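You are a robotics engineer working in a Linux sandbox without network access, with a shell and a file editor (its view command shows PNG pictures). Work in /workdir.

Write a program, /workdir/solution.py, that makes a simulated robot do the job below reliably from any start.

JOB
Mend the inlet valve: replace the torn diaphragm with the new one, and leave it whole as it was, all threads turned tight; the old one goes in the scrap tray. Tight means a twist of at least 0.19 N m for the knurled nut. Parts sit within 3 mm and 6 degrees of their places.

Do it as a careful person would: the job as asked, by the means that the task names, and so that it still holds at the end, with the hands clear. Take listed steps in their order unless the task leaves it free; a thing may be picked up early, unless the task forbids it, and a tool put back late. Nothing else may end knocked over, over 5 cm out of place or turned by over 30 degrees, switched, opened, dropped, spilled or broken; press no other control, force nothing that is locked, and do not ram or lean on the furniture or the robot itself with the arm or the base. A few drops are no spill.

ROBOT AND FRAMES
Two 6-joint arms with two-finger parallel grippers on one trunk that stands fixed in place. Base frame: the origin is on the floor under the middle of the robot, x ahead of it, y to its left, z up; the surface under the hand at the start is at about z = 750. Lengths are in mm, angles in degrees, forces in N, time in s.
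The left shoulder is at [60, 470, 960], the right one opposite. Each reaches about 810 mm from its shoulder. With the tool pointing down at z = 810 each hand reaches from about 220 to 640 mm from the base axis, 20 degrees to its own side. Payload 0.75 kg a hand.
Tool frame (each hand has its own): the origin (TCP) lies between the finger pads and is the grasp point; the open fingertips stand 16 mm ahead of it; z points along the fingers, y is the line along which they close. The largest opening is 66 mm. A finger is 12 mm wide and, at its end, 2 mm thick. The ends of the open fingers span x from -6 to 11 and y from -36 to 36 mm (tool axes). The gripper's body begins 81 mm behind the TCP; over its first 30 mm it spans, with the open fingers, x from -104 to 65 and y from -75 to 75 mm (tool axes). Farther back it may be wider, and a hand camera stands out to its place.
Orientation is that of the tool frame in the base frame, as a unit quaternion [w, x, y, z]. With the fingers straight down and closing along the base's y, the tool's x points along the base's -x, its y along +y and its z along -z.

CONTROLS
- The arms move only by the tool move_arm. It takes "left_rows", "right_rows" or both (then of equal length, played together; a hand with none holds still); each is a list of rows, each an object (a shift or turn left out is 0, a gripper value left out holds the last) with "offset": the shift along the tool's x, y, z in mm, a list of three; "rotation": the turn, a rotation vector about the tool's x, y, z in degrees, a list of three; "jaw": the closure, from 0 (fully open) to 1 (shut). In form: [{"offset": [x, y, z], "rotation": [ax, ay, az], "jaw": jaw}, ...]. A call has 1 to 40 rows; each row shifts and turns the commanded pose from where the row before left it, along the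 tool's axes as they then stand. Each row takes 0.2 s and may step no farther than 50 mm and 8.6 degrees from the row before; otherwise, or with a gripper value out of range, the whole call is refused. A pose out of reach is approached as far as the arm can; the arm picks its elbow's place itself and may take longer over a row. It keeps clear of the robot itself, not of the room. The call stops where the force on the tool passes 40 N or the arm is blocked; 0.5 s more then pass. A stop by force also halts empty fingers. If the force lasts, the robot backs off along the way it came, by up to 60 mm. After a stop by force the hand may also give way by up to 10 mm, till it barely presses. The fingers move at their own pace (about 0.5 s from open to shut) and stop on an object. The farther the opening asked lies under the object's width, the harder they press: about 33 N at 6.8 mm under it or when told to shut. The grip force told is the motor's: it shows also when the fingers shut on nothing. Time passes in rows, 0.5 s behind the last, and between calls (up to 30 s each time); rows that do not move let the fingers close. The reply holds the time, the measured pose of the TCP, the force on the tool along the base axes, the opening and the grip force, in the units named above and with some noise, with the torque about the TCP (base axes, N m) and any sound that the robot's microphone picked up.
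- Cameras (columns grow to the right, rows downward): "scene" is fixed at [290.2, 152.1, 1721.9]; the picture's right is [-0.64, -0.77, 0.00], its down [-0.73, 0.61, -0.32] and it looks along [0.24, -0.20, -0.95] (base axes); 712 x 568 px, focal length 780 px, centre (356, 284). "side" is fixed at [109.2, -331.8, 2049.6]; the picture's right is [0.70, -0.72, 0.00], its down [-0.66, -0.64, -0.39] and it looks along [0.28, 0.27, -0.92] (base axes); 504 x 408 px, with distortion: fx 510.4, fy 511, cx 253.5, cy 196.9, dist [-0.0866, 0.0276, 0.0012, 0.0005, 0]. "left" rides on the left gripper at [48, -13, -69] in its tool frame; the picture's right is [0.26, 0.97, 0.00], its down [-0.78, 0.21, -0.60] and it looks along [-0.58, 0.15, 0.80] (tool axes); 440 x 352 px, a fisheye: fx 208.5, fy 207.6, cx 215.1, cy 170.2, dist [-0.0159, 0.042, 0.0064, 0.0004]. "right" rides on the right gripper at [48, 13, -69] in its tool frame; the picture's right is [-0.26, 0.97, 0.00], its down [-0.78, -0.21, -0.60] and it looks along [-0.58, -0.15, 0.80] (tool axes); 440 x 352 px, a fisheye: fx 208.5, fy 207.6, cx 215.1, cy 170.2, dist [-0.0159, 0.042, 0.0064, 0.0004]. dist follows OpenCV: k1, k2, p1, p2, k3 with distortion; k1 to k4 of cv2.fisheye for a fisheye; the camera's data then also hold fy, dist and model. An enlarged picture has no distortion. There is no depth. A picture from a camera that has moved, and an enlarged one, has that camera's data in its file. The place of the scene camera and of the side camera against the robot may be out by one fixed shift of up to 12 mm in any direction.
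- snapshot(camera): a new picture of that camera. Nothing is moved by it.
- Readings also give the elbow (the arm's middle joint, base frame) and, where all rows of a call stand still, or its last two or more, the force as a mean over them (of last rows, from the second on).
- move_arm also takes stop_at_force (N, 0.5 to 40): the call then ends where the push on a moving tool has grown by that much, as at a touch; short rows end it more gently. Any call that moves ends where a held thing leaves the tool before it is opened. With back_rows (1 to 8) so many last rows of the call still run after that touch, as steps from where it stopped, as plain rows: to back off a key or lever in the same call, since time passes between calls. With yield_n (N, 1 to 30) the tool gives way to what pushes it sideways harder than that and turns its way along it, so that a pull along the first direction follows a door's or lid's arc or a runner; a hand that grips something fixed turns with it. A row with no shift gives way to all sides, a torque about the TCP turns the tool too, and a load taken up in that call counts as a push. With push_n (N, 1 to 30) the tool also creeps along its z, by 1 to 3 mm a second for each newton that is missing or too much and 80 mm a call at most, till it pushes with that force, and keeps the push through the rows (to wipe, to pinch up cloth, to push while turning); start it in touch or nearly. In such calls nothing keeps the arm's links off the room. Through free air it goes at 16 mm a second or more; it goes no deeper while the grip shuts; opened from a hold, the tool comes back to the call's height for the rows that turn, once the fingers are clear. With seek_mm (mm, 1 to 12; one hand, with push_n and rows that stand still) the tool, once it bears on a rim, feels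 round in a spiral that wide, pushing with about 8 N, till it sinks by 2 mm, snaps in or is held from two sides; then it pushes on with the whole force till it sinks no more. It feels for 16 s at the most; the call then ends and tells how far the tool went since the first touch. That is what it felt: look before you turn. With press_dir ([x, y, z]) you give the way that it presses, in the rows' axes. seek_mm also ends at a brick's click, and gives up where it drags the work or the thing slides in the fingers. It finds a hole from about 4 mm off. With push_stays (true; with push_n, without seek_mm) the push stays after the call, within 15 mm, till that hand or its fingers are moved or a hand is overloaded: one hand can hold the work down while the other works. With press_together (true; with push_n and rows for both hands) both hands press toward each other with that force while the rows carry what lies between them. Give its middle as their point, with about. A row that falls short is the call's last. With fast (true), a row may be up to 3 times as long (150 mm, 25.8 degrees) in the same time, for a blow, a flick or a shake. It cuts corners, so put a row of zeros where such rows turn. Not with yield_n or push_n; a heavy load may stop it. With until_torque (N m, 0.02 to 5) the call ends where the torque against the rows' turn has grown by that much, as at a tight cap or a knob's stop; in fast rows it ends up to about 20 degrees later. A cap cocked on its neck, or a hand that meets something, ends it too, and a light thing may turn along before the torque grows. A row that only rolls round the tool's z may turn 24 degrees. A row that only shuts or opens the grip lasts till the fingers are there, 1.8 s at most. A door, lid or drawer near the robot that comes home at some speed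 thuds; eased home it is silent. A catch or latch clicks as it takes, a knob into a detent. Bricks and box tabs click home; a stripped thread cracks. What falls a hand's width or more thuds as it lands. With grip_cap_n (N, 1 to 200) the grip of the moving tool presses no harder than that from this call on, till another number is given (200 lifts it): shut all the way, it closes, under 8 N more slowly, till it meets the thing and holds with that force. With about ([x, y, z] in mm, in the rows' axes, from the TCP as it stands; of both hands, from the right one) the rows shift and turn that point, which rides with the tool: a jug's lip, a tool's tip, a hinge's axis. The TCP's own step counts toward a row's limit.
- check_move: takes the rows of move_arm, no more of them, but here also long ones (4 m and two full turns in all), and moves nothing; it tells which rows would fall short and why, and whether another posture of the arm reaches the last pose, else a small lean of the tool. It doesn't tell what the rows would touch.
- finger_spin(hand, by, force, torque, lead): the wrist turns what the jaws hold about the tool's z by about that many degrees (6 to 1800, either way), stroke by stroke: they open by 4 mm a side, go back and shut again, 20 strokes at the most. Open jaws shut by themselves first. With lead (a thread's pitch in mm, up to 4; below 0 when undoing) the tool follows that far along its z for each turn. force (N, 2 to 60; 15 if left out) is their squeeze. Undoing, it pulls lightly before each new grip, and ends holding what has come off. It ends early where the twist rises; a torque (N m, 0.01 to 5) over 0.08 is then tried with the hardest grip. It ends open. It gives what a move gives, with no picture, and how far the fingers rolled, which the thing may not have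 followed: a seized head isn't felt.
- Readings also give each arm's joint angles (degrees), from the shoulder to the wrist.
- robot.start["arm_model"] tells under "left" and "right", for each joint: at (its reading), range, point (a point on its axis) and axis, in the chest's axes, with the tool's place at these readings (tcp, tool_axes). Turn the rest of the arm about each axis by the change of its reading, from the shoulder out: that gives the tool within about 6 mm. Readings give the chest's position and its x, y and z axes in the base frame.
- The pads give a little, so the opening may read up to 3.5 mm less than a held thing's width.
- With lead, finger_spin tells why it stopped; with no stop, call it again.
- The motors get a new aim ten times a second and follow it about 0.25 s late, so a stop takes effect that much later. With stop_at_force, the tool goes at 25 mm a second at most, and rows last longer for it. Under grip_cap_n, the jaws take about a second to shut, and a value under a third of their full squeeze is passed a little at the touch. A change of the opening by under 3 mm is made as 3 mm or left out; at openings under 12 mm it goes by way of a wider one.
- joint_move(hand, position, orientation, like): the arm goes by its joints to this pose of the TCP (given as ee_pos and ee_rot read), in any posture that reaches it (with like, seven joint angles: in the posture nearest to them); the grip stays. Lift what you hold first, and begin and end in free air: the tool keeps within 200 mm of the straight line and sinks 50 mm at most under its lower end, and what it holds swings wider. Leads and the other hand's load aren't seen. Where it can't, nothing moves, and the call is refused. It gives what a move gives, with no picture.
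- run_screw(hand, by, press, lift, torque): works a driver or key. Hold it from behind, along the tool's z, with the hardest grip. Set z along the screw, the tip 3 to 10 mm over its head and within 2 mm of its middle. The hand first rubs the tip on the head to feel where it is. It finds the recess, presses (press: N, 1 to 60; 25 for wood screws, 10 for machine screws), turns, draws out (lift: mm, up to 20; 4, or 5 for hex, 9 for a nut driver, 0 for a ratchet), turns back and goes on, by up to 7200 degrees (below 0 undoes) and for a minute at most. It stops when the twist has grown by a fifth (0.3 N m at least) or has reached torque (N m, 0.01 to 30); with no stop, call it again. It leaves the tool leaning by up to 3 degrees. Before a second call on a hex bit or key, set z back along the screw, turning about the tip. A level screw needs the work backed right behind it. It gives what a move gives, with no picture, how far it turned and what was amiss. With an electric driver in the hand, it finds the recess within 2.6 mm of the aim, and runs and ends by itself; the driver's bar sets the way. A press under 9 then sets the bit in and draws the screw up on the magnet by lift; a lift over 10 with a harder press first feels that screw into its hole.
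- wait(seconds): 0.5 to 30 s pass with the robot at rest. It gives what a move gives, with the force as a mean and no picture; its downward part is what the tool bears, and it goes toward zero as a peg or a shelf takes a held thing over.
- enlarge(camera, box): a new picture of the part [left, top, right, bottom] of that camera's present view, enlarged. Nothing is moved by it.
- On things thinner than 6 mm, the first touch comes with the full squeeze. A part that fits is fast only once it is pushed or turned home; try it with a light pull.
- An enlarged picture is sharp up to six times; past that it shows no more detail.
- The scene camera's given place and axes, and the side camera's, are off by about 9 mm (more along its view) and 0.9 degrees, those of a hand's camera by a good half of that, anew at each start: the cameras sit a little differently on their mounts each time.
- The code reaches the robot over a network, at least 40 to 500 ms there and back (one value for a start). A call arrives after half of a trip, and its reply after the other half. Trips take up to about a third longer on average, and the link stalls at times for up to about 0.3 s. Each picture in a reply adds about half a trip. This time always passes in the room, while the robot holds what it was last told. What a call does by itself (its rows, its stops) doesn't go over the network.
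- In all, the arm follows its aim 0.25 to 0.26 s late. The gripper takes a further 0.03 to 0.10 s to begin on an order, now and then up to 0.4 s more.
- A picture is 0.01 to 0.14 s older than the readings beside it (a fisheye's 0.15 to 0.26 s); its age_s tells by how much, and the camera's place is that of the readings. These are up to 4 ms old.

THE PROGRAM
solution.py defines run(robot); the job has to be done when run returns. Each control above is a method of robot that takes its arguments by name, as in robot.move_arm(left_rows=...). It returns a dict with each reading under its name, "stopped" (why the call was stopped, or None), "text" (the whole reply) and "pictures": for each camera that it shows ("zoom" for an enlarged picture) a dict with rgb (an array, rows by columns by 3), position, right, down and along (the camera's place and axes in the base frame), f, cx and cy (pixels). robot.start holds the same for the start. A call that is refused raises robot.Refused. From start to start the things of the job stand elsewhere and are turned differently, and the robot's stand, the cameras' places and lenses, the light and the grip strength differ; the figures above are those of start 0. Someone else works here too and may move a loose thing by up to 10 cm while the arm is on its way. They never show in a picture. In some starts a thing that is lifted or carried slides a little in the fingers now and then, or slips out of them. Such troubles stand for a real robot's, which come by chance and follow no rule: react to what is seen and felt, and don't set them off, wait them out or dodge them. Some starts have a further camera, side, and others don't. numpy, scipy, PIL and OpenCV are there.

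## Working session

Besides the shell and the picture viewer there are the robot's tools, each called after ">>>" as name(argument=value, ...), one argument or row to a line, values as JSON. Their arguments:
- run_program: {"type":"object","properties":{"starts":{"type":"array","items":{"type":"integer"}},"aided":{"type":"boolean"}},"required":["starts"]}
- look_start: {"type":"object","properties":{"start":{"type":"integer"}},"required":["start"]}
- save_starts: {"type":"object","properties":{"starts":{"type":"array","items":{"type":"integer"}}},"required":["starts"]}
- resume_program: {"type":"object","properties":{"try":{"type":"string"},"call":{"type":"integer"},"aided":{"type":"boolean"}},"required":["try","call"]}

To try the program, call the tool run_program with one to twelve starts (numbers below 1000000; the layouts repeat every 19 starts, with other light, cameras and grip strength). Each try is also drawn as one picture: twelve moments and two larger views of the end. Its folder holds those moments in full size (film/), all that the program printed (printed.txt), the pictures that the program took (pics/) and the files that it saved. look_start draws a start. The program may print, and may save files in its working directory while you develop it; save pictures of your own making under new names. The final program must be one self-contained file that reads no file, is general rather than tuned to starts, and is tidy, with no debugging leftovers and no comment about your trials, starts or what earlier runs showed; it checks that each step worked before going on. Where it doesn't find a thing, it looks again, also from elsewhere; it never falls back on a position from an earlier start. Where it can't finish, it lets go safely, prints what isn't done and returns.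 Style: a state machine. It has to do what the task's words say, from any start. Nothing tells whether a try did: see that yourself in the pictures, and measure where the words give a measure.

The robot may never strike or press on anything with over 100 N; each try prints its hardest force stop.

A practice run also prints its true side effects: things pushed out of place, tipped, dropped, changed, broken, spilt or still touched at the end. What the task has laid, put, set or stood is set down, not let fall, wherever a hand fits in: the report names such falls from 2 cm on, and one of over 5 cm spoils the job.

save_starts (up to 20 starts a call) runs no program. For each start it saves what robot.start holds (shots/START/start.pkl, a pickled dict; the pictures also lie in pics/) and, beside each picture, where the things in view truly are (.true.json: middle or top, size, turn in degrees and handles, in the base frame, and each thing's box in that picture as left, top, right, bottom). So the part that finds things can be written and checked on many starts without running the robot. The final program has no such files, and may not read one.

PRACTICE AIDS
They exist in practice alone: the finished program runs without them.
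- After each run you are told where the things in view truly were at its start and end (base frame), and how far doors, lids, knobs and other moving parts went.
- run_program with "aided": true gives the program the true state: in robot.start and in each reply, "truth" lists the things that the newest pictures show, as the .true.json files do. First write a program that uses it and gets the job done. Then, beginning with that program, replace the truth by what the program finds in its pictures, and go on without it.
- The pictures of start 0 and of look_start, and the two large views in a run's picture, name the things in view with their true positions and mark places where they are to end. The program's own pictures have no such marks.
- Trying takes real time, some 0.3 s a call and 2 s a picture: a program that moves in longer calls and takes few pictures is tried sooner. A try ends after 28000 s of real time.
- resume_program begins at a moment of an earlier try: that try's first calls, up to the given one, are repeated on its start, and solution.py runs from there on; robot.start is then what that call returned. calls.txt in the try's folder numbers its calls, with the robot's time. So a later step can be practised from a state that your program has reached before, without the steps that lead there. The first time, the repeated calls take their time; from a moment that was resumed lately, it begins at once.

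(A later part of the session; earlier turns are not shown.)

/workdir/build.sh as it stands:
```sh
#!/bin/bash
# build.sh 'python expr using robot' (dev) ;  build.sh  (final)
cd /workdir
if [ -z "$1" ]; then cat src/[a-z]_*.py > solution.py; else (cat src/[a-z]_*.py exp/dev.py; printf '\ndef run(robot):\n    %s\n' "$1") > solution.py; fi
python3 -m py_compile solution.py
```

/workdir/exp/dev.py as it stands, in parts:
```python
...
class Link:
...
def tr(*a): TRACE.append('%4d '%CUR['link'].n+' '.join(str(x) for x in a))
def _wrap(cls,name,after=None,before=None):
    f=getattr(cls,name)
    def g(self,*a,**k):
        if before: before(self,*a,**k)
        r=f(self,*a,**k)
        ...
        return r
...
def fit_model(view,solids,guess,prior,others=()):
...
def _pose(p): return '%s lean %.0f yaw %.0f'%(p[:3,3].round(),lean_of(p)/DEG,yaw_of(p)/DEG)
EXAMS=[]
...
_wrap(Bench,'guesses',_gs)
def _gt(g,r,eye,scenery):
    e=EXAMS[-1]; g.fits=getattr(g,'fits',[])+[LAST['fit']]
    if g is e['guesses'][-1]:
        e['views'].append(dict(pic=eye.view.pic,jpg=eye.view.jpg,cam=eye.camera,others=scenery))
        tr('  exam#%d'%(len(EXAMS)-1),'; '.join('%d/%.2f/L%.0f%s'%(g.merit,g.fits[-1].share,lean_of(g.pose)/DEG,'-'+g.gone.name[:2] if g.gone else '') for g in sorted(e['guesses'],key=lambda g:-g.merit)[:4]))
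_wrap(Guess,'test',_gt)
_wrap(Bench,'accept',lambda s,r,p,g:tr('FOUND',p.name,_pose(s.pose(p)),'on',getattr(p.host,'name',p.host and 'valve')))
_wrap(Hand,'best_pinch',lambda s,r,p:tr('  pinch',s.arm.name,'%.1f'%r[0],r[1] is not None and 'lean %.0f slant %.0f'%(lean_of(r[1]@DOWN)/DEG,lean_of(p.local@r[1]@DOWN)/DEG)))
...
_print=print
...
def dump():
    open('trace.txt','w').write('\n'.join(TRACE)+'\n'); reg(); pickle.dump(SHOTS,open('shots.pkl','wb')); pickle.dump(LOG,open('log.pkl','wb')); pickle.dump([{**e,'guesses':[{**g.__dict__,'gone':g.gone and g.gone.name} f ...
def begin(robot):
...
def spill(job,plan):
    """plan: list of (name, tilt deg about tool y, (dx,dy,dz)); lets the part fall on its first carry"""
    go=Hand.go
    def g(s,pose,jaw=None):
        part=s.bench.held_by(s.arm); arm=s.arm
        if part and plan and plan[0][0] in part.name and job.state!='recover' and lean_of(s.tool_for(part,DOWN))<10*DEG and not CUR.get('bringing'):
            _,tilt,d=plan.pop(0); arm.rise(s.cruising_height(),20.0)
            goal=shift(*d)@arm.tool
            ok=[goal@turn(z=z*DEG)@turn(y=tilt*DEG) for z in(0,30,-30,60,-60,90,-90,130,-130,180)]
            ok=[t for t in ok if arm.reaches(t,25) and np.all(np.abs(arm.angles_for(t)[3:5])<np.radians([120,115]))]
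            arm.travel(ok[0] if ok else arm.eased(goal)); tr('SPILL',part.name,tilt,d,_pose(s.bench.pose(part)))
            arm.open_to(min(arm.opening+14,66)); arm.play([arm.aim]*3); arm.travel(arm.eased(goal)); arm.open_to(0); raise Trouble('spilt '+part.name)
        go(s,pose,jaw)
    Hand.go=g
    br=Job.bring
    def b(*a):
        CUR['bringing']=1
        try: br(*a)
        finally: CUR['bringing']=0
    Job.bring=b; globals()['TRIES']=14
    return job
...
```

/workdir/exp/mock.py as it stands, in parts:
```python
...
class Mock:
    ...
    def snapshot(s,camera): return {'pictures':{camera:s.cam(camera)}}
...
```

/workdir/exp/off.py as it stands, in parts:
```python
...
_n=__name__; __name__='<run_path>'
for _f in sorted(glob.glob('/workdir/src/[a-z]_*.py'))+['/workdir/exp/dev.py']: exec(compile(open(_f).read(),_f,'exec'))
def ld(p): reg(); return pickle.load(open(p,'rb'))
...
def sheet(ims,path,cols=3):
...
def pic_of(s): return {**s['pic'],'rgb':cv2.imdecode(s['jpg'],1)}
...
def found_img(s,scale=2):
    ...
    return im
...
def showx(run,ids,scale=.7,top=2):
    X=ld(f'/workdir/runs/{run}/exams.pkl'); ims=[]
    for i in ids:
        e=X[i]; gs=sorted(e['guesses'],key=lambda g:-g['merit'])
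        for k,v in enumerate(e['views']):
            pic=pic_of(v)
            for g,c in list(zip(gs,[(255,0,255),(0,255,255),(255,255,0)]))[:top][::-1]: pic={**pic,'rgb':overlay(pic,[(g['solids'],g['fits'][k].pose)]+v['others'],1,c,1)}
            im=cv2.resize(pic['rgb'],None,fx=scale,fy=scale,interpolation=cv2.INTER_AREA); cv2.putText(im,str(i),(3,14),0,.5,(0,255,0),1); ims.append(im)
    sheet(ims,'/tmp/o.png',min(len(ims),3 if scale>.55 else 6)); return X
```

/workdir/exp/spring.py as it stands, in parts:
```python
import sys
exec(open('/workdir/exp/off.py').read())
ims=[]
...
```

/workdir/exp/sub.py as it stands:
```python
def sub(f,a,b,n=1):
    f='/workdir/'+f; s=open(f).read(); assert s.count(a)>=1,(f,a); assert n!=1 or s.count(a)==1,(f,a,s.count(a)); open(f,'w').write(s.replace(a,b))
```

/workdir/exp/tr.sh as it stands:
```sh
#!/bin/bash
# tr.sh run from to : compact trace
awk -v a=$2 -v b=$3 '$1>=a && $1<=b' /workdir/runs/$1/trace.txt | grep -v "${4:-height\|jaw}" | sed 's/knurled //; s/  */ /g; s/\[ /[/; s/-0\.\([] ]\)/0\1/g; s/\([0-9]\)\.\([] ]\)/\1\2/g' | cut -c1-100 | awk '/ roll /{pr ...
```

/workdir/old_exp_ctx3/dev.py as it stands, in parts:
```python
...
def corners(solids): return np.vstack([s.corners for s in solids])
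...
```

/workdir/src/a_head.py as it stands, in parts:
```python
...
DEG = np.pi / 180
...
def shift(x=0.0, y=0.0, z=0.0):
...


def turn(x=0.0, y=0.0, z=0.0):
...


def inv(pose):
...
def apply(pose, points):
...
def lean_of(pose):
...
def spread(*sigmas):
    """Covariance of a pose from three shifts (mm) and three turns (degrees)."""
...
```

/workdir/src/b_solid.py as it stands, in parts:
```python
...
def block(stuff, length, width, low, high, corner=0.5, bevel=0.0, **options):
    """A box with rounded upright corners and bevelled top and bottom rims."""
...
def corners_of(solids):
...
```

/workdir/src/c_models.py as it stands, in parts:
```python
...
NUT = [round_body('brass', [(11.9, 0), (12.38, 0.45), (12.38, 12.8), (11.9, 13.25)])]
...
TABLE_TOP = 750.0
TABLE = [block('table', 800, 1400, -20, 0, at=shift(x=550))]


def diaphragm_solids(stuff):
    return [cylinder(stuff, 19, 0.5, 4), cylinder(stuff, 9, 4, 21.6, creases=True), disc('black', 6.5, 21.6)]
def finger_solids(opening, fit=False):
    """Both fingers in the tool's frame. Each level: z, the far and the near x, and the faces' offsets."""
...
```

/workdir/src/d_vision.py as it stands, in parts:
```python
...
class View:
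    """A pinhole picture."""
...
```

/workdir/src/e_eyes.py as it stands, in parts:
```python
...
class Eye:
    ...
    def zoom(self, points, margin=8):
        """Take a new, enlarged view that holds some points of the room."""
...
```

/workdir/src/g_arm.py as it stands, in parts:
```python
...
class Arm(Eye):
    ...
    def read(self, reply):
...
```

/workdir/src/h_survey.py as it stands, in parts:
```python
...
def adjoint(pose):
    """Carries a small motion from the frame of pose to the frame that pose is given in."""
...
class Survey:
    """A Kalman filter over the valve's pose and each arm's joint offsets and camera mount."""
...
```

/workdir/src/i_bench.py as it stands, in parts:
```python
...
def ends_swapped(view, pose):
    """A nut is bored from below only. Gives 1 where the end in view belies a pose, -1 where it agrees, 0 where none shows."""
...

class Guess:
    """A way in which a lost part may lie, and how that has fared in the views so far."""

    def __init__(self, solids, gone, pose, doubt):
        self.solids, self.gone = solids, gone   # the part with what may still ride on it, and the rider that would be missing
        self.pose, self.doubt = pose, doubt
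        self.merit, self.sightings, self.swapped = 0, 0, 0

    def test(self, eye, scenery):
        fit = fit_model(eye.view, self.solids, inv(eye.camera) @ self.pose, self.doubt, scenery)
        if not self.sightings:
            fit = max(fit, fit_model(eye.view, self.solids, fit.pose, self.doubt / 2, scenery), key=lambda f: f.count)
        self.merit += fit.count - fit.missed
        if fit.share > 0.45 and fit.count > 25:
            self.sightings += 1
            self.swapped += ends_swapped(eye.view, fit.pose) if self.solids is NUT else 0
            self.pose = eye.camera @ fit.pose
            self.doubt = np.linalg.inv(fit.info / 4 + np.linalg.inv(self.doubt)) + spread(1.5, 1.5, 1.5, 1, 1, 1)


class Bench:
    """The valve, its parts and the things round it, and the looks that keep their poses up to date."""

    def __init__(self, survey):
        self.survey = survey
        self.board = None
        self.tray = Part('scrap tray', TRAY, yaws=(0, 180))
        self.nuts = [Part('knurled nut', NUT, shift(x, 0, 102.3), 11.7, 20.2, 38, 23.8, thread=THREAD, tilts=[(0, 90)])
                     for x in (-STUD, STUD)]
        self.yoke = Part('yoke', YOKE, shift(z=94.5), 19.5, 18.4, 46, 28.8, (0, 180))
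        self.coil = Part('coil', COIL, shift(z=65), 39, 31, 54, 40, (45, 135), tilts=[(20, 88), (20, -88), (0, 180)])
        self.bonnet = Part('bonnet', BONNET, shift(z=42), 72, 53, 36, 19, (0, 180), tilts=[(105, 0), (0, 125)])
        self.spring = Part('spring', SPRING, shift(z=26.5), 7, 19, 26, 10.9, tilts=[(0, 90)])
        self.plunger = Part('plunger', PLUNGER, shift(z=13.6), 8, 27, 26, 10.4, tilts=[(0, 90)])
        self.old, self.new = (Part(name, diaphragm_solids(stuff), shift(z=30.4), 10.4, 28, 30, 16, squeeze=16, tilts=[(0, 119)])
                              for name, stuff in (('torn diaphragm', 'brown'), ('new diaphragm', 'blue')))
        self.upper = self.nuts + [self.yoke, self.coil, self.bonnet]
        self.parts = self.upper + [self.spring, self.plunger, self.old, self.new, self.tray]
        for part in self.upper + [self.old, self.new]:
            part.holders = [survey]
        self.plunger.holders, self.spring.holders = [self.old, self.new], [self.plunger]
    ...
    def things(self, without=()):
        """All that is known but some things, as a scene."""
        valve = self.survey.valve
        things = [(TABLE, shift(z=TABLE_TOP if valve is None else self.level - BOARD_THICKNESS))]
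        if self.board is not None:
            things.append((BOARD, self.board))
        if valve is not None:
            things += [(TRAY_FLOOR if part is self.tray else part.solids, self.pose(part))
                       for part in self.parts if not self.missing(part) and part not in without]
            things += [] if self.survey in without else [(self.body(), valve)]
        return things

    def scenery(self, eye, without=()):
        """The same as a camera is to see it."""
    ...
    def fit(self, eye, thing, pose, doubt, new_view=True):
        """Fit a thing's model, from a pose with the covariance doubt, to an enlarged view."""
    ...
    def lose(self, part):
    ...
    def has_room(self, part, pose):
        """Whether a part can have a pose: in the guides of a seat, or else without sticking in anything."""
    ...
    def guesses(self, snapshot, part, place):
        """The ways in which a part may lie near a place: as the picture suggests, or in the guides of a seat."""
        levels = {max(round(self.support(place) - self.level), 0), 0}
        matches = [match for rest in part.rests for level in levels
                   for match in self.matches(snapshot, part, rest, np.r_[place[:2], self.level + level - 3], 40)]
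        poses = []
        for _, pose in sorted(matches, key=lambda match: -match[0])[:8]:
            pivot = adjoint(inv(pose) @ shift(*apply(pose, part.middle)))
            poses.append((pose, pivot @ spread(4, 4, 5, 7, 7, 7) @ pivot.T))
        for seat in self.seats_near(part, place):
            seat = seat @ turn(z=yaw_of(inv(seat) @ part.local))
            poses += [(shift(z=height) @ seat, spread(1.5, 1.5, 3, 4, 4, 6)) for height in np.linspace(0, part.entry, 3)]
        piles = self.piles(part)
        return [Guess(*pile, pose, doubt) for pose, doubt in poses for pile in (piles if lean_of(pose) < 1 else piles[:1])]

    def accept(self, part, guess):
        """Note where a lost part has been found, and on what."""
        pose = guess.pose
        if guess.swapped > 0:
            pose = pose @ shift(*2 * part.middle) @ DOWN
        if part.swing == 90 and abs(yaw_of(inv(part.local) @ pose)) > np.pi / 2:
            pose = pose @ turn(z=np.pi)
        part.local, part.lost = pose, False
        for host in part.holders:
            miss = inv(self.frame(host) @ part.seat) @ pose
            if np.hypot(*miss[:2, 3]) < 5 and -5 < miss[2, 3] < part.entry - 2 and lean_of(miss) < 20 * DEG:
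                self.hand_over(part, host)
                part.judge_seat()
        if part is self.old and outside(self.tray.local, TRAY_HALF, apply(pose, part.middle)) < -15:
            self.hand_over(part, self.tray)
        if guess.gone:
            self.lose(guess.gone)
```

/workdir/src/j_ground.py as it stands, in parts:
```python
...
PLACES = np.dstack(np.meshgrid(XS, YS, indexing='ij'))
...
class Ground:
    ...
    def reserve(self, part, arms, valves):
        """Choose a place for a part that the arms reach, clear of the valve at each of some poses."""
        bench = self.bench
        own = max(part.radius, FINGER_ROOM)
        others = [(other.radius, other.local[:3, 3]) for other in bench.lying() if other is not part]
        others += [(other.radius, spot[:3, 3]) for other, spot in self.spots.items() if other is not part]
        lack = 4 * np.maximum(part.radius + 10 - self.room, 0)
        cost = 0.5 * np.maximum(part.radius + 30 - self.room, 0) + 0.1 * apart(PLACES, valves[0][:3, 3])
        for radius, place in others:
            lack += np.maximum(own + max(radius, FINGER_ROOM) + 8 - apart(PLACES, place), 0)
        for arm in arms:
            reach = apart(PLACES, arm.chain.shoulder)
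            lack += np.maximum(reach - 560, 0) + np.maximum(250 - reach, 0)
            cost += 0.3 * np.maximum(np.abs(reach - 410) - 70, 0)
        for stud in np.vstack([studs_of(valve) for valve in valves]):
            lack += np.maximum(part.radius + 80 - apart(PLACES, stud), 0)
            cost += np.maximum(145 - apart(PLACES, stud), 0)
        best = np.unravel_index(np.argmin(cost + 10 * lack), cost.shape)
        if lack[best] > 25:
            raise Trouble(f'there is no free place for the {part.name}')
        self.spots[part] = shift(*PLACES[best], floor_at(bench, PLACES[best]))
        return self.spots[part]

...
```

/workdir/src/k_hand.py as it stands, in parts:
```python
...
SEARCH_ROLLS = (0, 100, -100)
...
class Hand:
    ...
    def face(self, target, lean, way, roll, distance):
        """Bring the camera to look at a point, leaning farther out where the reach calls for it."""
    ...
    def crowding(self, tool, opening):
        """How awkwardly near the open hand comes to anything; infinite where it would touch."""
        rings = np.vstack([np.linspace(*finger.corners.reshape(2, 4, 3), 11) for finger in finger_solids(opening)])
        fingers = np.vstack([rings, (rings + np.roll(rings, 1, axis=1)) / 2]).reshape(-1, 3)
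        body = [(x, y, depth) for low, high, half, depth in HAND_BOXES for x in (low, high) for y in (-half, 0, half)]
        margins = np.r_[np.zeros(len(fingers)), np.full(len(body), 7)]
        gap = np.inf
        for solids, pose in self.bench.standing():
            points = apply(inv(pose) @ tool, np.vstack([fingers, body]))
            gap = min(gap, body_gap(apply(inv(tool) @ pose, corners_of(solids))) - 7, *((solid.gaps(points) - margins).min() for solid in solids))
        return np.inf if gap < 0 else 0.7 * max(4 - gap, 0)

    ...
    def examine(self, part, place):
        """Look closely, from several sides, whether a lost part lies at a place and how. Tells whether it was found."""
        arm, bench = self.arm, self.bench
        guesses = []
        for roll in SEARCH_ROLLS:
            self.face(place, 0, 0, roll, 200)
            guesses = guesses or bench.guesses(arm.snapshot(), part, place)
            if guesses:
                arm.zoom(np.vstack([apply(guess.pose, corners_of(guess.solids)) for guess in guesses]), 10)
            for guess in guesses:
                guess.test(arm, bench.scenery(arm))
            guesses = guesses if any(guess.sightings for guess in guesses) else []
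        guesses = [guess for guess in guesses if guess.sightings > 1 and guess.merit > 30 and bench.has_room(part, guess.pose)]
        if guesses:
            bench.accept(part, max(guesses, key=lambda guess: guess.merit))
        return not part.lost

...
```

View /tmp/o.png

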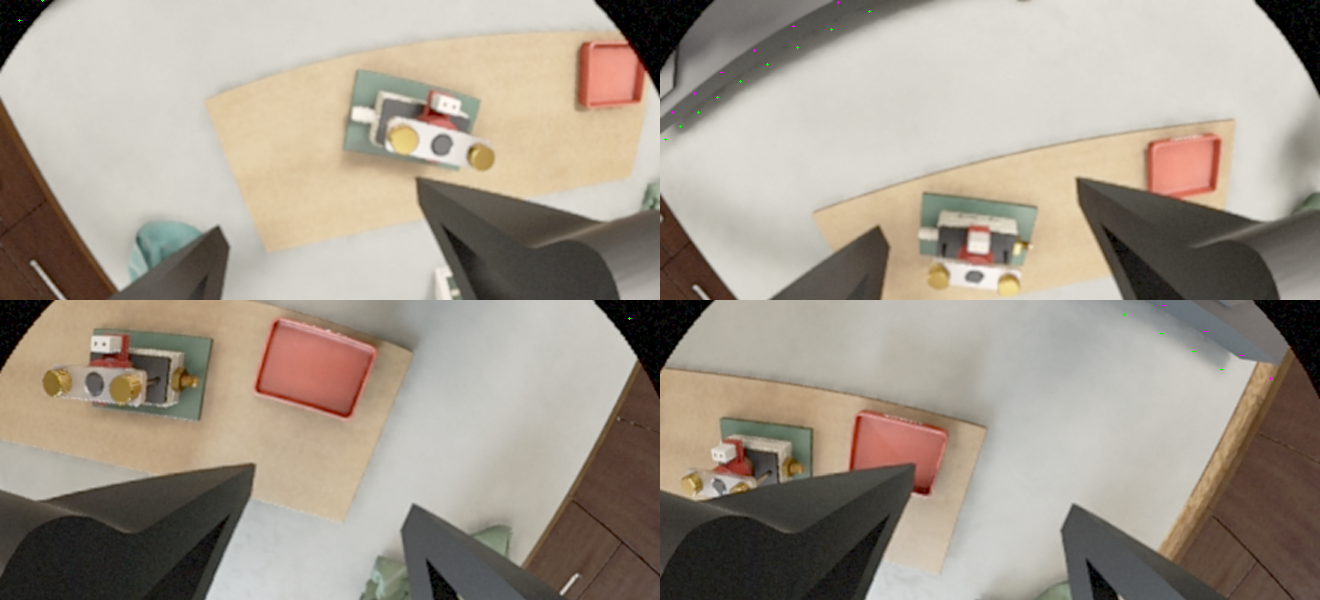

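```bash
cd /workdir && cat > /tmp/a.py <<'E'
exec(open('/workdir/exp/sub.py').read())
sub('src/c_models.py',"at=shift(x=550))]\n","at=shift(x=550))]\nSTAND_EDGE = 190.0   # the plate that bears the arms overhangs the table this far\nSTAND = [block('any', 2 * STAND_EDGE, 1140, 795, 833)]\n")
sub('src/i_bench.py',"things = [(TABLE, shift(","things = [(STAND, np.eye(4)), (TABLE, shift(")
sub('src/i_bench.py',"self.merit, self.sightings, self.swapped = 0, 0, 0","self.merits, self.sightings, self.swapped = [], 0, 0\n\n    @property\n    def convincing(self):\n        return self.sightings > 1 and sum(sorted(self.merits)[-2:]) > 30")
sub('src/i_bench.py',"self.merit += fit.count - fit.missed","self.merits.append(fit.count - fit.missed)")
sub('src/k_hand.py',"if guess.sightings > 1 and guess.merit > 30 and bench","if guess.convincing and bench")
sub('src/k_hand.py',"key=lambda guess: guess.merit)","key=lambda guess: sum(guess.merits))")
sub('src/k_hand.py',"""        rings = np.vstack([np.linspace(*finger.corners.reshape(2, 4, 3), 11) for finger in finger_solids(opening)])
""","""        ends = [finger.corners.reshape(2, 4, 3) for finger in finger_solids(opening)]
        rings = np.vstack([np.linspace(tip, tip + 1.3 * (root - tip), 14) for tip, root in ends])
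""")
sub('src/j_ground.py',"""        for radius, place in others:
""","""        cost += 0.3 * np.maximum(STAND_EDGE + 115 - PLACES[..., 0], 0)
        for radius, place in others:
""")
sub('exp/dev.py',"(g.merit,","(sum(g.merits),"); sub('exp/dev.py',"-g.merit)","-sum(g.merits))"); sub('exp/off.py',"-g['merit']","-sum(g['merits'])")
E
python3 /tmp/a.py; ls runs/046_start114/*.pkl | tr '\n' ' '; for r in 105 112 118; do grep "STOP\|PRINT\|SOUND\|FOUND" runs/046_start$r/trace.txt | cut -c1-120; done; exp/tr.sh 046_start105 670 700; exp/tr.sh 046_start112 225 262; exp/tr.sh 046_start118 470 500
```

```text
runs/046_start114/exams.pkl runs/046_start114/log.pkl runs/046_start114/overview1133.pkl runs/046_start114/overview1304.pkl runs/046_start114/overview1471.pkl runs/046_start114/overview1616.pkl runs/046_start114/overview1772.pkl runs/046_start114/overview1943.pkl runs/046_start114/overview90.pkl runs/046_start114/overview963.pkl runs/046_start114/s0000_find_valve.pkl runs/046_start114/s0007_look_round.pkl runs/046_start114/s0070_plan.pkl runs/046_start114/s0114_bring_near.pkl runs/046_start114/s0150_take_off_nuts.pkl runs/046_start114/s0329_strip.pkl runs/046_start114/s0401_move_plunger.pkl runs/046_start114/s0441_take_out_old.pkl runs/046_start114/s0465_build_up.pkl runs/046_start114/s0613_run_nuts_down.pkl runs/046_start114/s0778_line_up_coil.pkl runs/046_start114/s0783_tighten.pkl runs/046_start114/s0852_scrap_old.pkl runs/046_start114/s0862_recover.pkl runs/046_start114/s1027_scrap_old.pkl runs/046_start114/s1032_recover.pkl runs/046_start114/s1198_scrap_old.pkl runs/046_start114/s1203_recover.pkl runs/046_start114/s1369_scrap_old.pkl runs/046_start114/s1374_recover.pkl runs/046_start114/s1536_scrap_old.pkl runs/046_start114/s1541_recover.pkl runs/046_start114/s1678_scrap_old.pkl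 runs/046_start114/s1683_recover.pkl runs/046_start114/s1837_scrap_old.pkl runs/046_start114/s1842_recover.pkl runs/046_start114/s2008_scrap_old.pkl runs/046_start114/s2019_put_back.pkl runs/046_start114/s2051_inspect.pkl runs/046_start114/s2055_done.pkl runs/046_start114/shots.pkl  103 FOUND scrap tray [418. 146. 755.] lean 0 yaw 88 on None
 115 FOUND new diaphragm [ 454. -207.  758.] lean 0 yaw -1 on None
 679 PRINT run_nuts_down: the valve is not where it was
 973 PRINT The valve is mended, and the torn diaphragm lies in the scrap tray.
 104 FOUND scrap tray [451.  54. 755.] lean 0 yaw -12 on None
 117 FOUND new diaphragm [ 510. -296.  758.] lean 0 yaw -2 on None
 239   STOP stopped in row 4 (right hand): the held thing left the tool; the commanded pose is now the measured 
 239 PRINT take_off_nuts: something has slipped out of the right hand
 256 FOUND knurled nut [ 497. -120.  866.] lean 7 yaw -2 on None
 996 PRINT The valve is mended, and the torn diaphragm lies in the scrap tray.
 106 FOUND scrap tray [432. 182. 760.] lean 1 yaw 79 on None
 118 FOUND new diaphragm [ 406. -236.  762.] lean 0 yaw -0 on None
 483   STOP stopped in row 5 (right hand): the held thing left the tool; the commanded pose is now the measured 
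 483 PRINT build_up: something has slipped out of the right hand
 509 FOUND bonnet [ 401. -436.  754.] lean 1 yaw -180 on None
 905 PRINT The valve is mended, and the torn diaphragm lies in the scrap tray.
 670 poise [-0.1 0.3] up 5.6 elbow 42
 672 dip lag 0.2 F 2.3
 673 sink left 4.4 [0.1 -0.2] F 3.8
159/0.01  677 RUN_DOWN right nut t 1005
 679 see#144 r valve 0.57 n187 [-1.4 -2 0.1 0.1 -0.1 -1.6]
 679 see#145 r valve 0.58 n190 [-1.4 -2 0.1 0.1 0 -1.6]
 679 PRINT run_nuts_down: the valve is not where it was
 679 === STATE recover t 1009
 687 see#146 r valve 0.84 n292 [-3 -1.1 0.3 -0.3 0.2 -1.9]
 687 === STATE run_nuts_down t 1021
 687 RUN_DOWN right nut t 1021
 690 see#147 r valve 0.63 n238 [1.2 -0.9 -1 0.5 0.1 0.1]
 690 see#148 r valve 0.66 n249 [1.2 -0.8 -1.2 0.6 0 0.2]
 690 see#149 r nut 0.82 n49 [0.2 0 1.6 0 0 0 ]
 691 settle [0.4 -0.5 -1 ]
 696 settle [-0.5 0.6 1.7]
159/0.04  229 see#43 r valve 0.88 n350 [0.4 -0.8 0 -0.1 0 1 ]
 229 see#44 r nut 0.98 n53 [-0.1 0 -0.2 0 0 0 ]
 235 settle [-0.5 0.2 -0.6]
-141/0.05  238 free True
 239 STOP stopped in row 4 (right hand): the held thing left the tool; the commanded pose is now the
 239 PRINT take_off_nuts: something has slipped out of the right hand
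 239 === STATE recover t 354
 246 see#45 r valve 0.88 n310 [-0.4 3.1 0.4 0.1 -0.1 2 ]
 246 EXAMINE right nut t 363
 250 exam#2 55/0.70/L6; 27/0.60/L3; 20/0.57/L4; 9/0.53/L3
 253 exam#2 60/0.52/L7; 32/0.56/L5; 28/0.59/L3; 16/0.45/L3
 256 exam#2 47/0.43/L7; 33/0.53/L3; 30/0.49/L5; 1/0.42/L3
 256 FOUND nut [497 -120 866] lean 7 yaw -2 on None
 256 === STATE take_off_nuts t 380
 256 pinch right 0.5 lean 3 slant 5
 256 pinch left 5.9 lean 36 slant 41
 256 spot nut [440 -336 757]
 256 PICK right nut t 380
 260 see#46 r nut 0.60 n83 [-1.8 -0.4 0.9 -0.5 0.3 0 ]
 261 see#47 r nut 0.69 n57 [-1.5 -1 1.4 -1.2 1.1 0 ]
 470 see#105 r new diaphragm 0.81 n176 [0.2 -0.2 0.2 0.4 -0.2 0 ]
 470 sits True [-0.3 0.2 0.2 -0.1 -0.7 -164.9]
 470 spring_shows True
 470 PICK right bonnet t 730
 475 see#106 r bonnet 1.00 n167 [-0.4 -0.3 -0.6 0 0.1 0 ]
 477 see#107 r bonnet 1.00 n158 [-0.4 0.2 -0.1 0 0 0.1]
 478 settle [-0.4 -0.3 -0.2]
 482 see#108 r bonnet@hand 0.99 n103 [-0.5 -0.1 -0.1 -0.2 0.3 -0.1]
 482 INSERT right bonnet t 748
 483 STOP stopped in row 5 (right hand): the held thing left the tool; the commanded pose is now the
 483 PRINT build_up: something has slipped out of the right hand
 483 === STATE recover t 750
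 490 see#109 r valve 0.98 n190 [0.3 -0.5 0.3 0.1 0 0.1]
 499 EXAMINE right bonnet t 777
```

```bash
cd /workdir && cat > /tmp/b.py <<'E'
exec(open('/workdir/exp/off.py').read())
X=ld('/workdir/runs/046_start112/exams.pkl')
e=X[2]; g=max(e['guesses'],key=lambda g:g['merit'])
_print([(t['name'],t['centre'],t['yaw']) for t in e['truth'] if 'nut' in t['name'] or 'body' in t['name']])
for g_,f in zip(e['guesses'],e['first']): _print(g_['merit'],_pose(f),'->',_pose(g_['pose']),['%d/%d'%(f.count,f.missed) for f in g_['fits']])
j=ld('/workdir/runs/046_start112/s0256_take_off_nuts.pkl'); _print([(j.survey.valve@n.seat)[:3,3] for n in j.bench.nuts])
sheet([cv2.resize(found_img({**v,'solids':g['solids'],'fit':f},1),None,fx=.9,fy=.9,interpolation=cv2.INTER_AREA) for v,f in zip(e['views'],g['fits'])],'/tmp/o.png',3)
E
python3 -W ignore /tmp/b.py
```

```text
[('inlet valve body', [492.0, -153.0, 816.0], -111.0), ('knurled nut', [499.0, -123.0, 875.0], 137.0), ('knurled nut', [479.0, -188.0, 869.0], -111.0)]
47 [ 499. -118.  856.] lean 0 yaw 0 -> [ 497. -120.  866.] lean 7 yaw -2 ['96/41', '54/49', '38/51']
-110 [ 500. -112.  869.] lean 90 yaw -120 -> [ 500. -112.  869.] lean 90 yaw -120 ['57/82', '14/29', '11/59']
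-57 [ 493. -124.  869.] lean 90 yaw 60 -> [ 491. -125.  879.] lean 114 yaw -123 ['65/73', '41/78', '44/56']
-115 [ 490. -116.  869.] lean 90 yaw -15 -> [ 488. -117.  876.] lean 99 yaw 158 ['44/107', '38/81', '41/50']
0 [ 529. -100.  754.] lean 0 yaw 0 -> [ 529. -100.  754.] lean 0 yaw 0 ['0/0', '0/0', '0/0']
0 [526. -99. 767.] lean 90 yaw -90 -> [526. -99. 767.] lean 90 yaw -90 ['0/0', '0/0', '0/0']
0 [ 526. -112.  767.] lean 90 yaw 90 -> [ 526. -112.  767.] lean 90 yaw 90 ['0/0', '0/0', '0/0']
0 [519. -93. 754.] lean 0 yaw 0 -> [519. -93. 754.] lean 0 yaw 0 ['0/0', '0/0', '0/0']
1 [ 502. -115.  860.] lean 0 yaw -113 -> [ 498. -119.  862.] lean 3 yaw -111 ['82/55', '45/56', '37/52']
30 [ 502. -115.  865.] lean 0 yaw -113 -> [ 497. -119.  865.] lean 5 yaw -111 ['79/59', '56/44', '43/45']
33 [ 502. -115.  871.] lean 0 yaw -113 -> [ 496. -119.  866.] lean 3 yaw -112 ['73/64', '61/42', '47/42']
[array([ 502.2 , -115.15,  859.63]), array([ 475.4 , -186.27,  859.71])]
```

View /tmp/o.png

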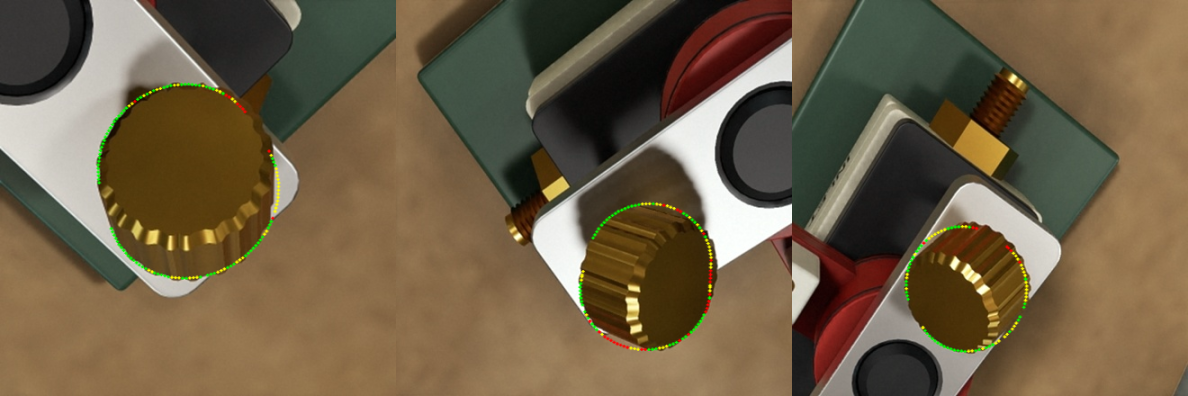

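```bash
cd /workdir && cat > /tmp/a.py <<'E'
exec(open('/workdir/exp/sub.py').read())
s=open('/workdir/src/i_bench.py').read()
a=s.index('class Guess:'); b=s.index('class Bench:')
s=s[:a]+'''class Guess:
    """A way in which a lost part may lie, and how that has fared in the views so far."""

    def __init__(self, part, pile, pose, doubt):
        self.part, self.pile = part, pile   # the solids of the part with what may still ride on it, and the rider that would be missing
        pivot = adjoint(inv(pose) @ shift(*apply(pose, part.middle)))
        self.pose, self.doubt = pose, pivot @ doubt @ pivot.T
        self.merits, self.sightings = {}, {}   # by view; a sighting tells whether the part's ends look swapped

    @property
    def merit(self):
        return sum(self.merits.values())

    @property
    def convincing(self):
        return len(self.sightings) > 1 and sum(self.merits[view] for view in self.sightings) > 30

    def test(self, view, camera, scenery):
        solids = self.pile[0]
        fit = fit_model(view, solids, inv(camera) @ self.pose, self.doubt, scenery)
        if not self.sightings:
            fit = max(fit, fit_model(view, solids, fit.pose, self.doubt / 2, scenery), key=lambda f: f.count)
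        self.merits[view] = fit.count - fit.missed
        if fit.share > 0.45 and fit.count > 25:
            self.sightings[view] = ends_swapped(view, fit.pose) if solids is NUT else 0
            self.pose = camera @ fit.pose
            self.doubt = np.linalg.inv(fit.info / 4 + np.linalg.inv(self.doubt)) + spread(1.5, 1.5, 1.5, 2, 2, 2)

    def refined(self, sights):
        """This guess, or one that leans away from it and fits the views clearly better."""
        middle, best = shift(*apply(self.pose, self.part.middle)), self
        for way in np.arange(0, 360, 60) * DEG:
            pose = middle @ turn(0.4 * np.cos(way), 0.4 * np.sin(way)) @ inv(middle) @ self.pose
            guess = Guess(self.part, self.pile, pose, spread(2, 2, 3, 8, 8, 6))
            for sight in sights + sights:
                guess.test(*sight)
            best = guess if guess.merit > max(best.merit, self.merit + 60) else best
        return best


'''+s[b:]
open('/workdir/src/i_bench.py','w').write(s)
sub('src/i_bench.py','''        poses = []
        for _, pose in sorted(matches, key=lambda match: -match[0])[:8]:
            pivot = adjoint(inv(pose) @ shift(*apply(pose, part.middle)))
            poses.append((pose, pivot @ spread(4, 4, 5, 7, 7, 7) @ pivot.T))
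''','''        poses = [(pose, spread(4, 4, 5, 7, 7, 7)) for _, pose in sorted(matches, key=lambda match: -match[0])[:8]]
''')
sub('src/i_bench.py',"[Guess(*pile, pose, doubt)","[Guess(part, pile, pose, doubt)")
sub('src/i_bench.py','''        pose = guess.pose
        if guess.swapped > 0:''','''        pose, gone = guess.pose, guess.pile[1]
        if sum(guess.sightings.values()) > 0:''')
sub('src/i_bench.py','''        if guess.gone:
            self.lose(guess.gone)''','''        if gone:
            self.lose(gone)''')
s=open('/workdir/src/k_hand.py').read()
a=s.index('        guesses = []\n'); b=s.index('        return not part.lost')
s=s[:a]+'''        guesses, sights = [], []
        for roll in SEARCH_ROLLS:
            self.face(place, 0, 0, roll, 200)
            guesses = guesses or bench.guesses(arm.snapshot(), part, place)
            if guesses:
                arm.zoom(np.vstack([apply(guess.pose, corners_of(guess.pile[0])) for guess in guesses]), 10)
                sights.append((arm.view, arm.camera, bench.scenery(arm)))
            for guess in guesses:
                guess.test(*sights[-1])
            guesses = guesses if any(guess.sightings for guess in guesses) else []
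        guesses = [guess for guess in guesses if guess.sightings]
        if guesses:
            guesses.append(max(guesses, key=lambda guess: guess.merit).refined(sights))
        guesses = [guess for guess in guesses if guess.convincing and bench.has_room(part, guess.pose)]
        if guesses:
            bench.accept(part, max(guesses, key=lambda guess: guess.merit))
'''+s[b:]
open('/workdir/src/k_hand.py','w').write(s)
s=open('/workdir/exp/dev.py').read()
a=s.index('def _gt('); b=s.index("_wrap(Bench,'accept'")
s=s[:a]+'''def _gt(g,r,view,cam,scenery):
    g.fits=getattr(g,'fits',[])+[LAST['fit']]
    e=EXAMS[-1] if EXAMS else None
    if e and g is e['guesses'][-1]:
        e['views'].append(dict(pic=view.pic,jpg=view.jpg,cam=cam,others=scenery))
        tr('  exam#%d'%(len(EXAMS)-1),'; '.join('%d/%.2f/L%.0f%s'%(g.merit,g.fits[-1].share,lean_of(g.pose)/DEG,'-'+g.pile[1].name[:2] if g.pile[1] else '') for g in sorted(e['guesses'],key=lambda g:-g.merit)[:3]))
_wrap(Guess,'test',_gt)
_wrap(Guess,'refined',lambda g,r,s:CUR and tr('  refined %d -> %d'%(g.merit,r.merit),_pose(r.pose)))
'''+s[b:]
s=s.replace("{**g.__dict__,'gone':g.gone and g.gone.name}","dict(pose=g.pose,fits=getattr(g,'fits',[]),merit=g.merit,solids=g.pile[0])")
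open('/workdir/exp/dev.py','w').write(s)
sub('exp/off.py',"-sum(g['merits'])","-g['merit']")
E
python3 /tmp/a.py; cat > exp/reexam.py <<'E'
exec(open('/workdir/exp/off.py').read())
def reexam(e):
    part=[p for p in Bench(Survey([])).parts if p.name==e['part']][0]
    sights=[(View(pic_of(v)),v['cam'],v['others']) for v in e['views']]
    gs=[Guess(part,(part.solids if len(g['solids'])<=len(part.solids)+(part.solids is NUT) else g['solids'],None),f,spread(4,4,5,7,7,7)) for g,f in zip(e['guesses'],e['first'])]
    for s in sights:
        for g in gs: g.test(*s)
    gs=[g for g in gs if g.sightings]
    if not gs: return None,None
    b=max(gs,key=lambda g:g.merit); t=time.process_time(); r=b.refined(sights)
    _print(e['part'][:8],b.merit,_pose(b.pose),'=>',(r.merit,_pose(r.pose)) if r is not b else '',r.convincing,list(r.sightings.values()),'%.1fs'%(time.process_time()-t))
    return b,r
if _n=='__main__':
  for a in sys.argv[1:]:
    run,ids=a.split(':'); X=ld(f'/workdir/runs/{run}/exams.pkl')
    for i in ids.split(','): reexam(X[int(i)])
E
python3 -W ignore exp/reexam.py 046_start112:0,1,2 044_start101:0,1,2,3 045_start101:0,1,9,10,13,14,27 046_start114:2 046_start118:0,1,2
```

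```text
(no output)
```

```bash
cd /workdir && sed -i "s/^if _n=='__main__':/if True:/" exp/reexam.py; python3 -W ignore exp/reexam.py 046_start112:0,1,2 044_start101:0,1,2,3 045_start101:0,1,9,10,13,14,27 046_start114:2 046_start118:0,1,2
```

```text
scrap tr 232 [451.  54. 755.] lean 1 yaw -12 =>  True [0, 0, 0] 1.9s
new diap 659 [ 510. -296.  758.] lean 0 yaw 4 =>  True [0, 0, 0] 2.9s
knurled  43 [ 496. -119.  865.] lean 9 yaw -113 => (258, '[ 498. -116.  870.] lean 42 yaw -101') True [-1, -1, -1] 1.6s
knurled  195 [ 399. -334.  776.] lean 179 yaw -179 =>  True [-1, -1] 1.4s
knurled  347 [ 403. -350.  774.] lean 92 yaw 100 =>  True [0, -1, -1] 1.4s
knurled  290 [ 403. -353.  773.] lean 179 yaw -177 =>  True [1, 1, 1] 1.5s
coil 195 [ 272. -224.  781.] lean 179 yaw 165 =>  True [0, 0, 0] 1.3s
coil 308 [ 266. -246.  752.] lean 3 yaw -135 =>  True [0, 0, 0] 1.5s
bonnet 299 [ 351. -146.  757.] lean 7 yaw -38 =>  True [0, 0, 0] 1.1s
torn dia 456 [233. -23. 751.] lean 0 yaw 2 =>  True [0, 0, 0] 2.3s
new diap 361 [ 410. -302.  777.] lean 119 yaw -161 =>  True [0, 0, 0] 2.0s
plunger -45 [ 494. -372.  760.] lean 89 yaw -163 =>  False [0] 2.0s
plunger -28 [ 489. -377.  763.] lean 93 yaw 40 =>  False [0] 1.8s
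spring -15 [490.  58. 751.] lean 6 yaw 0 =>  False [0, 0] 1.2s
torn dia -91 [211. -34. 748.] lean 1 yaw 2 =>  False [0, 0] 3.1s
scrap tr 506 [432. 182. 760.] lean 1 yaw -101 =>  True [0, 0, 0] 2.0s
new diap 673 [ 406. -236.  762.] lean 0 yaw 1 =>  True [0, 0, 0] 2.6s
bonnet 490 [ 401. -436.  754.] lean 1 yaw 1 =>  True [0, 0, 0] 1.2s
```

```bash
cd /workdir && sed -i 's/^STAND_EDGE = 190.0/STAND_EDGE = 186.0/' src/c_models.py && ./build.sh "drive(begin(robot))" && python3 -W ignore exp/mock.py 0 | tail -3 && ./build.sh "drive(load(robot,'/workdir/runs/046_start114/s0852_scrap_old.pkl'),'put_back')"
```

```text
The valve is mended, and the torn diaphragm lies in the scrap tray. @801
twists [0.35, 0.35]
mock 0 t 1170 calls 801
```

>>> resume_program(
  try="046_start114",
  call=852,
  aided=true,
)

```text
start 114: the program ran to its end; ended at 1448 s after 100 calls; force stops 0; side effects: none; picture: runs/047_start114/film.png
truly, at the start (base frame, mm): inlet valve body middle [527.0, -127.0, 816.0], turned -110.0 degrees; new diaphragm middle [475.0, -358.0, 770.0], turned -3.0 degrees; valve bonnet middle [527.0, -127.0, 832.0], turned -110.0 degrees; solenoid coil middle [516.0, -123.0, 839.0], turned -110.0 degrees; yoke plate middle [527.0, -127.0, 857.0], turned -110.0 degrees; coil plug middle [494.0, -114.0, 842.0], turned -110.0 degrees; knurled nut middle [540.0, -91.0, 869.0], turned -110.0 degrees; knurled nut middle [514.0, -162.0, 869.0], turned -110.0 degrees; inlet scrap top [448.0, 134.0, 763.0], turned -89.0 degrees; scrap tray middle [448.0, 134.0, 770.0], turned -89.0 degrees; inlet valve parts board middle [510.0, -80.0, 754.0], turned -89.0 degrees
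truly, at the end (base frame, mm): inlet valve body middle [485.0, -164.0, 816.0], turned -112.0 degrees; new diaphragm middle [485.0, -164.0, 800.0], turned 52.0 degrees; valve bonnet middle [484.0, -163.0, 832.0], turned -112.0 degrees; spacer ring middle [484.0, -163.0, 819.0], turned -112.0 degrees; solenoid coil middle [473.0, -159.0, 839.0], turned -112.0 degrees; yoke plate middle [485.0, -163.0, 857.0], turned -112.0 degrees; coil plug middle [451.0, -150.0, 842.0], turned -112.0 degrees; knurled nut middle [499.0, -129.0, 869.0], turned 135.0 degrees; knurled nut middle [470.0, -199.0, 869.0], turned 133.0 degrees; torn diaphragm middle [449.0, 131.0, 774.0], turned -128.0 degrees; inlet scrap top [447.0, 133.0, 763.0], turned -89.0 degrees; scrap tray middle [447.0, 133.0, 770.0], turned -89.0 degrees; inlet valve parts board middle [509.0, -81.0, 754.0], turned -89.0 degrees; inlet valve leaflet middle [810.0, 54.0, 883.0], turned -87.0 degrees; green shorts middle [702.0, 428.0, 781.0], its own corners (two of the hem, then the upper outer ends) [[743.0, 475.0, 751.0], [636.0, 455.0, 751.0], [624.0, 444.0, 784.0], [699.0, 534.0, 752.0]], the middle of its top edge [622.0, 394.0, 807.0], 22% lying open; teal napkin middle [619.0, -556.0, 769.0], its own corners [[691.0, -564.0, 752.0], [665.0, -637.0, 751.0], [624.0, -586.0, 799.0], [642.0, -472.0, 751.0]], 26% lying open
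scrap_old: the torn diaphragm is not where it was @862
```

```bash
cd /workdir && exp/tr.sh 047_start114 852 960 'height\|jaw'
```

```text
 852 === STATE scrap_old t 1281
 855 PICK left torn diaphragm t 1287
 859 see#0 l torn diaphragm 0.84 n321 [2.2 1.9 1.2 0 0.4 0 ]
 861 see#1 l torn diaphragm 0.02 n9 [2.2 1 0.8 -0.1 0.2 0 ]
 862 see#2 l torn diaphragm 0.01 n1 [18.2 10.4 0.4 -0.4 0.6 0 ]
 862 PRINT scrap_old: the torn diaphragm is not where it was
 862 === STATE recover t 1296
 870 see#3 l valve 0.83 n420 [2.9 0.9 -0.2 0.1 -0.2 0.2]
 881 EXAMINE right torn diaphragm t 1330
 885 exam#0 74/0.61/L1; 13/0.52/L134; 11/0.53/L158
 888 exam#0 79/0.51/L2; -115/0.11/L134; -130/0.06/L158
 891 exam#0 136/0.68/L1; -183/0.10/L134; -198/0.38/L119
 891 refined 136 -> 136 [210 -34 748] lean 1 yaw 5
 891 FOUND torn diaphragm [210 -34 748] lean 1 yaw 5 on None
 891 === STATE scrap_old t 1350
 891 pinch right 2.2 lean 12 slant 13
 891 pinch left 2.3 lean 12 slant 13
 891 spot torn diaphragm [340 80 750]
 893 PICK left torn diaphragm t 1368
 897 see#4 l torn diaphragm 0.54 n203 [-0.9 -4 1 -0.7 -0.3 0 ]
 898 see#5 l torn diaphragm 0.44 n115 [-1.3 -4.2 1.3 4.8 -2.2 0 ]
 900 see#6 l torn diaphragm 0.52 n218 [1.4 0 0.6 -0.5 0.7 0 ]
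 901 see#7 l torn diaphragm 0.56 n137 [0.8 -0.1 0.2 -0.6 1.6 0 ]
 910 settle [0.1 -0.4 -1.1]
 914 see#8 l torn diaphragm@hand 0.44 n157 [0 -1.1 -0.2 -0.5 -1.7 0 ]
 914 SET_DOWN left torn diaphragm t 1394
 919 see#9 l torn diaphragm@hand 0.36 n131 [0.1 -1 -0.1 -0.2 -0.8 0 ]
 919 see#10 l torn diaphragm@hand 0.44 n155 [0.6 -0.5 -1.4 -0.4 -2.1 0 ]
 920 settle [-0.3 0.6 -1 ]
 922 sink left 1.3 [-0.3 -0.4] F 7.2
 923 sink left 5.3 [-0.3 -0.4] F 11.1
 927 see#11 l torn diaphragm 0.82 n316 [-0.6 0.1 2.7 -0.3 0.1 0 ]
 927 PICK left torn diaphragm t 1412
 932 see#12 l torn diaphragm 0.86 n320 [-0.2 0 -0.8 0.3 0.2 0 ]
 934 see#13 l torn diaphragm 0.85 n367 [0.4 0.1 0.8 0 -0.3 0 ]
 935 settle [0.6 0.2 1.2]
 939 see#14 l torn diaphragm@hand 0.34 n116 [0.6 0.5 0.4 -0.2 -0.6 0 ]
 939 see#15 l torn diaphragm@hand 0.35 n123 [1.2 -1.3 -3.2 -0.1 -0.2 0 ]
 939 SET_DOWN left torn diaphragm t 1430
 943 see#16 l scrap tray 0.92 n172 [1.6 -0.3 -0.6 -0.6 -0.1 -0.2]
 945 see#17 l torn diaphragm@hand 0.45 n163 [-0.5 -1.5 -1.5 -0.4 -0.9 0 ]
 946 settle [0.1 0.2 0.3]
 948 sink left 5.6 [1.9 -2 ] F 11.6
 952 see#18 l torn diaphragm 0.82 n337 [0.5 1 1 0.4 0.2 0 ]
```

```bash
cd /workdir && sed -i "s/globals()\['TRIES'\]=14/globals()['TRIES']=5/" exp/dev.py && ./build.sh "drive(spill(load(robot,'/workdir/runs/043_start101/s0284_strip.pkl'),[('yoke',0,(-6,-6,0)),('coil',0,(-10,-10,0)),('bonnet',0,(-8,-8,0))]),'move_plunger')"
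```

```text
(no output)
```

>>> resume_program(
  try="043_start101",
  call=284,
  aided=true,
)

```text
start 101: the program ran to its end; ended at 1065 s after 379 calls; force stops 0; side effects: none; picture: runs/048_start101/film.png
truly, at the start (base frame, mm): inlet valve body middle [491.0, -140.0, 816.0], turned -83.0 degrees; new diaphragm middle [421.0, -267.0, 770.0], turned -145.0 degrees; valve bonnet middle [491.0, -140.0, 832.0], turned -83.0 degrees; solenoid coil middle [480.0, -141.0, 839.0], turned -83.0 degrees; yoke plate middle [491.0, -140.0, 857.0], turned -83.0 degrees; coil plug middle [456.0, -144.0, 842.0], turned -83.0 degrees; knurled nut middle [486.0, -102.0, 869.0], turned -83.0 degrees; knurled nut middle [496.0, -178.0, 869.0], turned -83.0 degrees; inlet scrap top [463.0, 113.0, 763.0], turned -96.0 degrees; scrap tray middle [463.0, 113.0, 770.0], turned -96.0 degrees; inlet valve parts board middle [498.0, -108.0, 754.0], turned -96.0 degrees; teal napkin middle [619.0, -556.0, 769.0], its own corners [[691.0, -564.0, 752.0], [665.0, -637.0, 751.0], [624.0, -586.0, 799.0], [642.0, -472.0, 751.0]], 26% lying open
truly, at the end (base frame, mm): inlet valve body middle [488.0, -139.0, 816.0], turned -80.0 degrees; new diaphragm middle [421.0, -267.0, 770.0], turned -146.0 degrees; plunger middle [489.0, -139.0, 819.0], turned -80.0 degrees; return spring middle [488.0, -139.0, 835.0], turned -80.0 degrees; valve bonnet middle [337.0, -209.0, 798.0], turned -38.0 degrees; spacer ring middle [381.0, -128.0, 763.0], turned 59.0 degrees; solenoid coil middle [290.0, -248.0, 765.0], turned -99.0 degrees; yoke plate middle [285.0, -141.0, 754.0], turned -52.0 degrees; coil plug middle [267.0, -245.0, 768.0], turned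 -99.0 degrees; knurled nut middle [404.0, -347.0, 766.0], turned 8.0 degrees; knurled nut middle [456.0, -466.0, 757.0], turned -24.0 degrees; torn diaphragm middle [489.0, -139.0, 800.0], turned -80.0 degrees; inlet scrap top [463.0, 113.0, 763.0], turned -96.0 degrees; teal napkin middle [619.0, -556.0, 769.0], its own corners [[691.0, -564.0, 752.0], [665.0, -637.0, 751.0], [624.0, -586.0, 799.0], [642.0, -472.0, 751.0]], 26% lying open; scrap tray middle [463.0, 113.0, 770.0], turned -96.0 degrees; inlet valve parts board middle [498.0, -108.0, 754.0], turned -96.0 degrees
strip: spilt yoke @304
strip: spilt coil @428
strip: spilt bonnet @521
strip: the right arm does not reach far enough @647
strip: the right arm does not reach far enough @654
strip: the right arm does not reach far enough @661
Not done: strip is given up. @661
Not done: the new diaphragm is not fitted; the bonnet is not fitted; the coil is not fitted; the yoke is not fitted; the nuts are not tightened; the torn diaphragm is not in the scrap tray. @663
twists []
```

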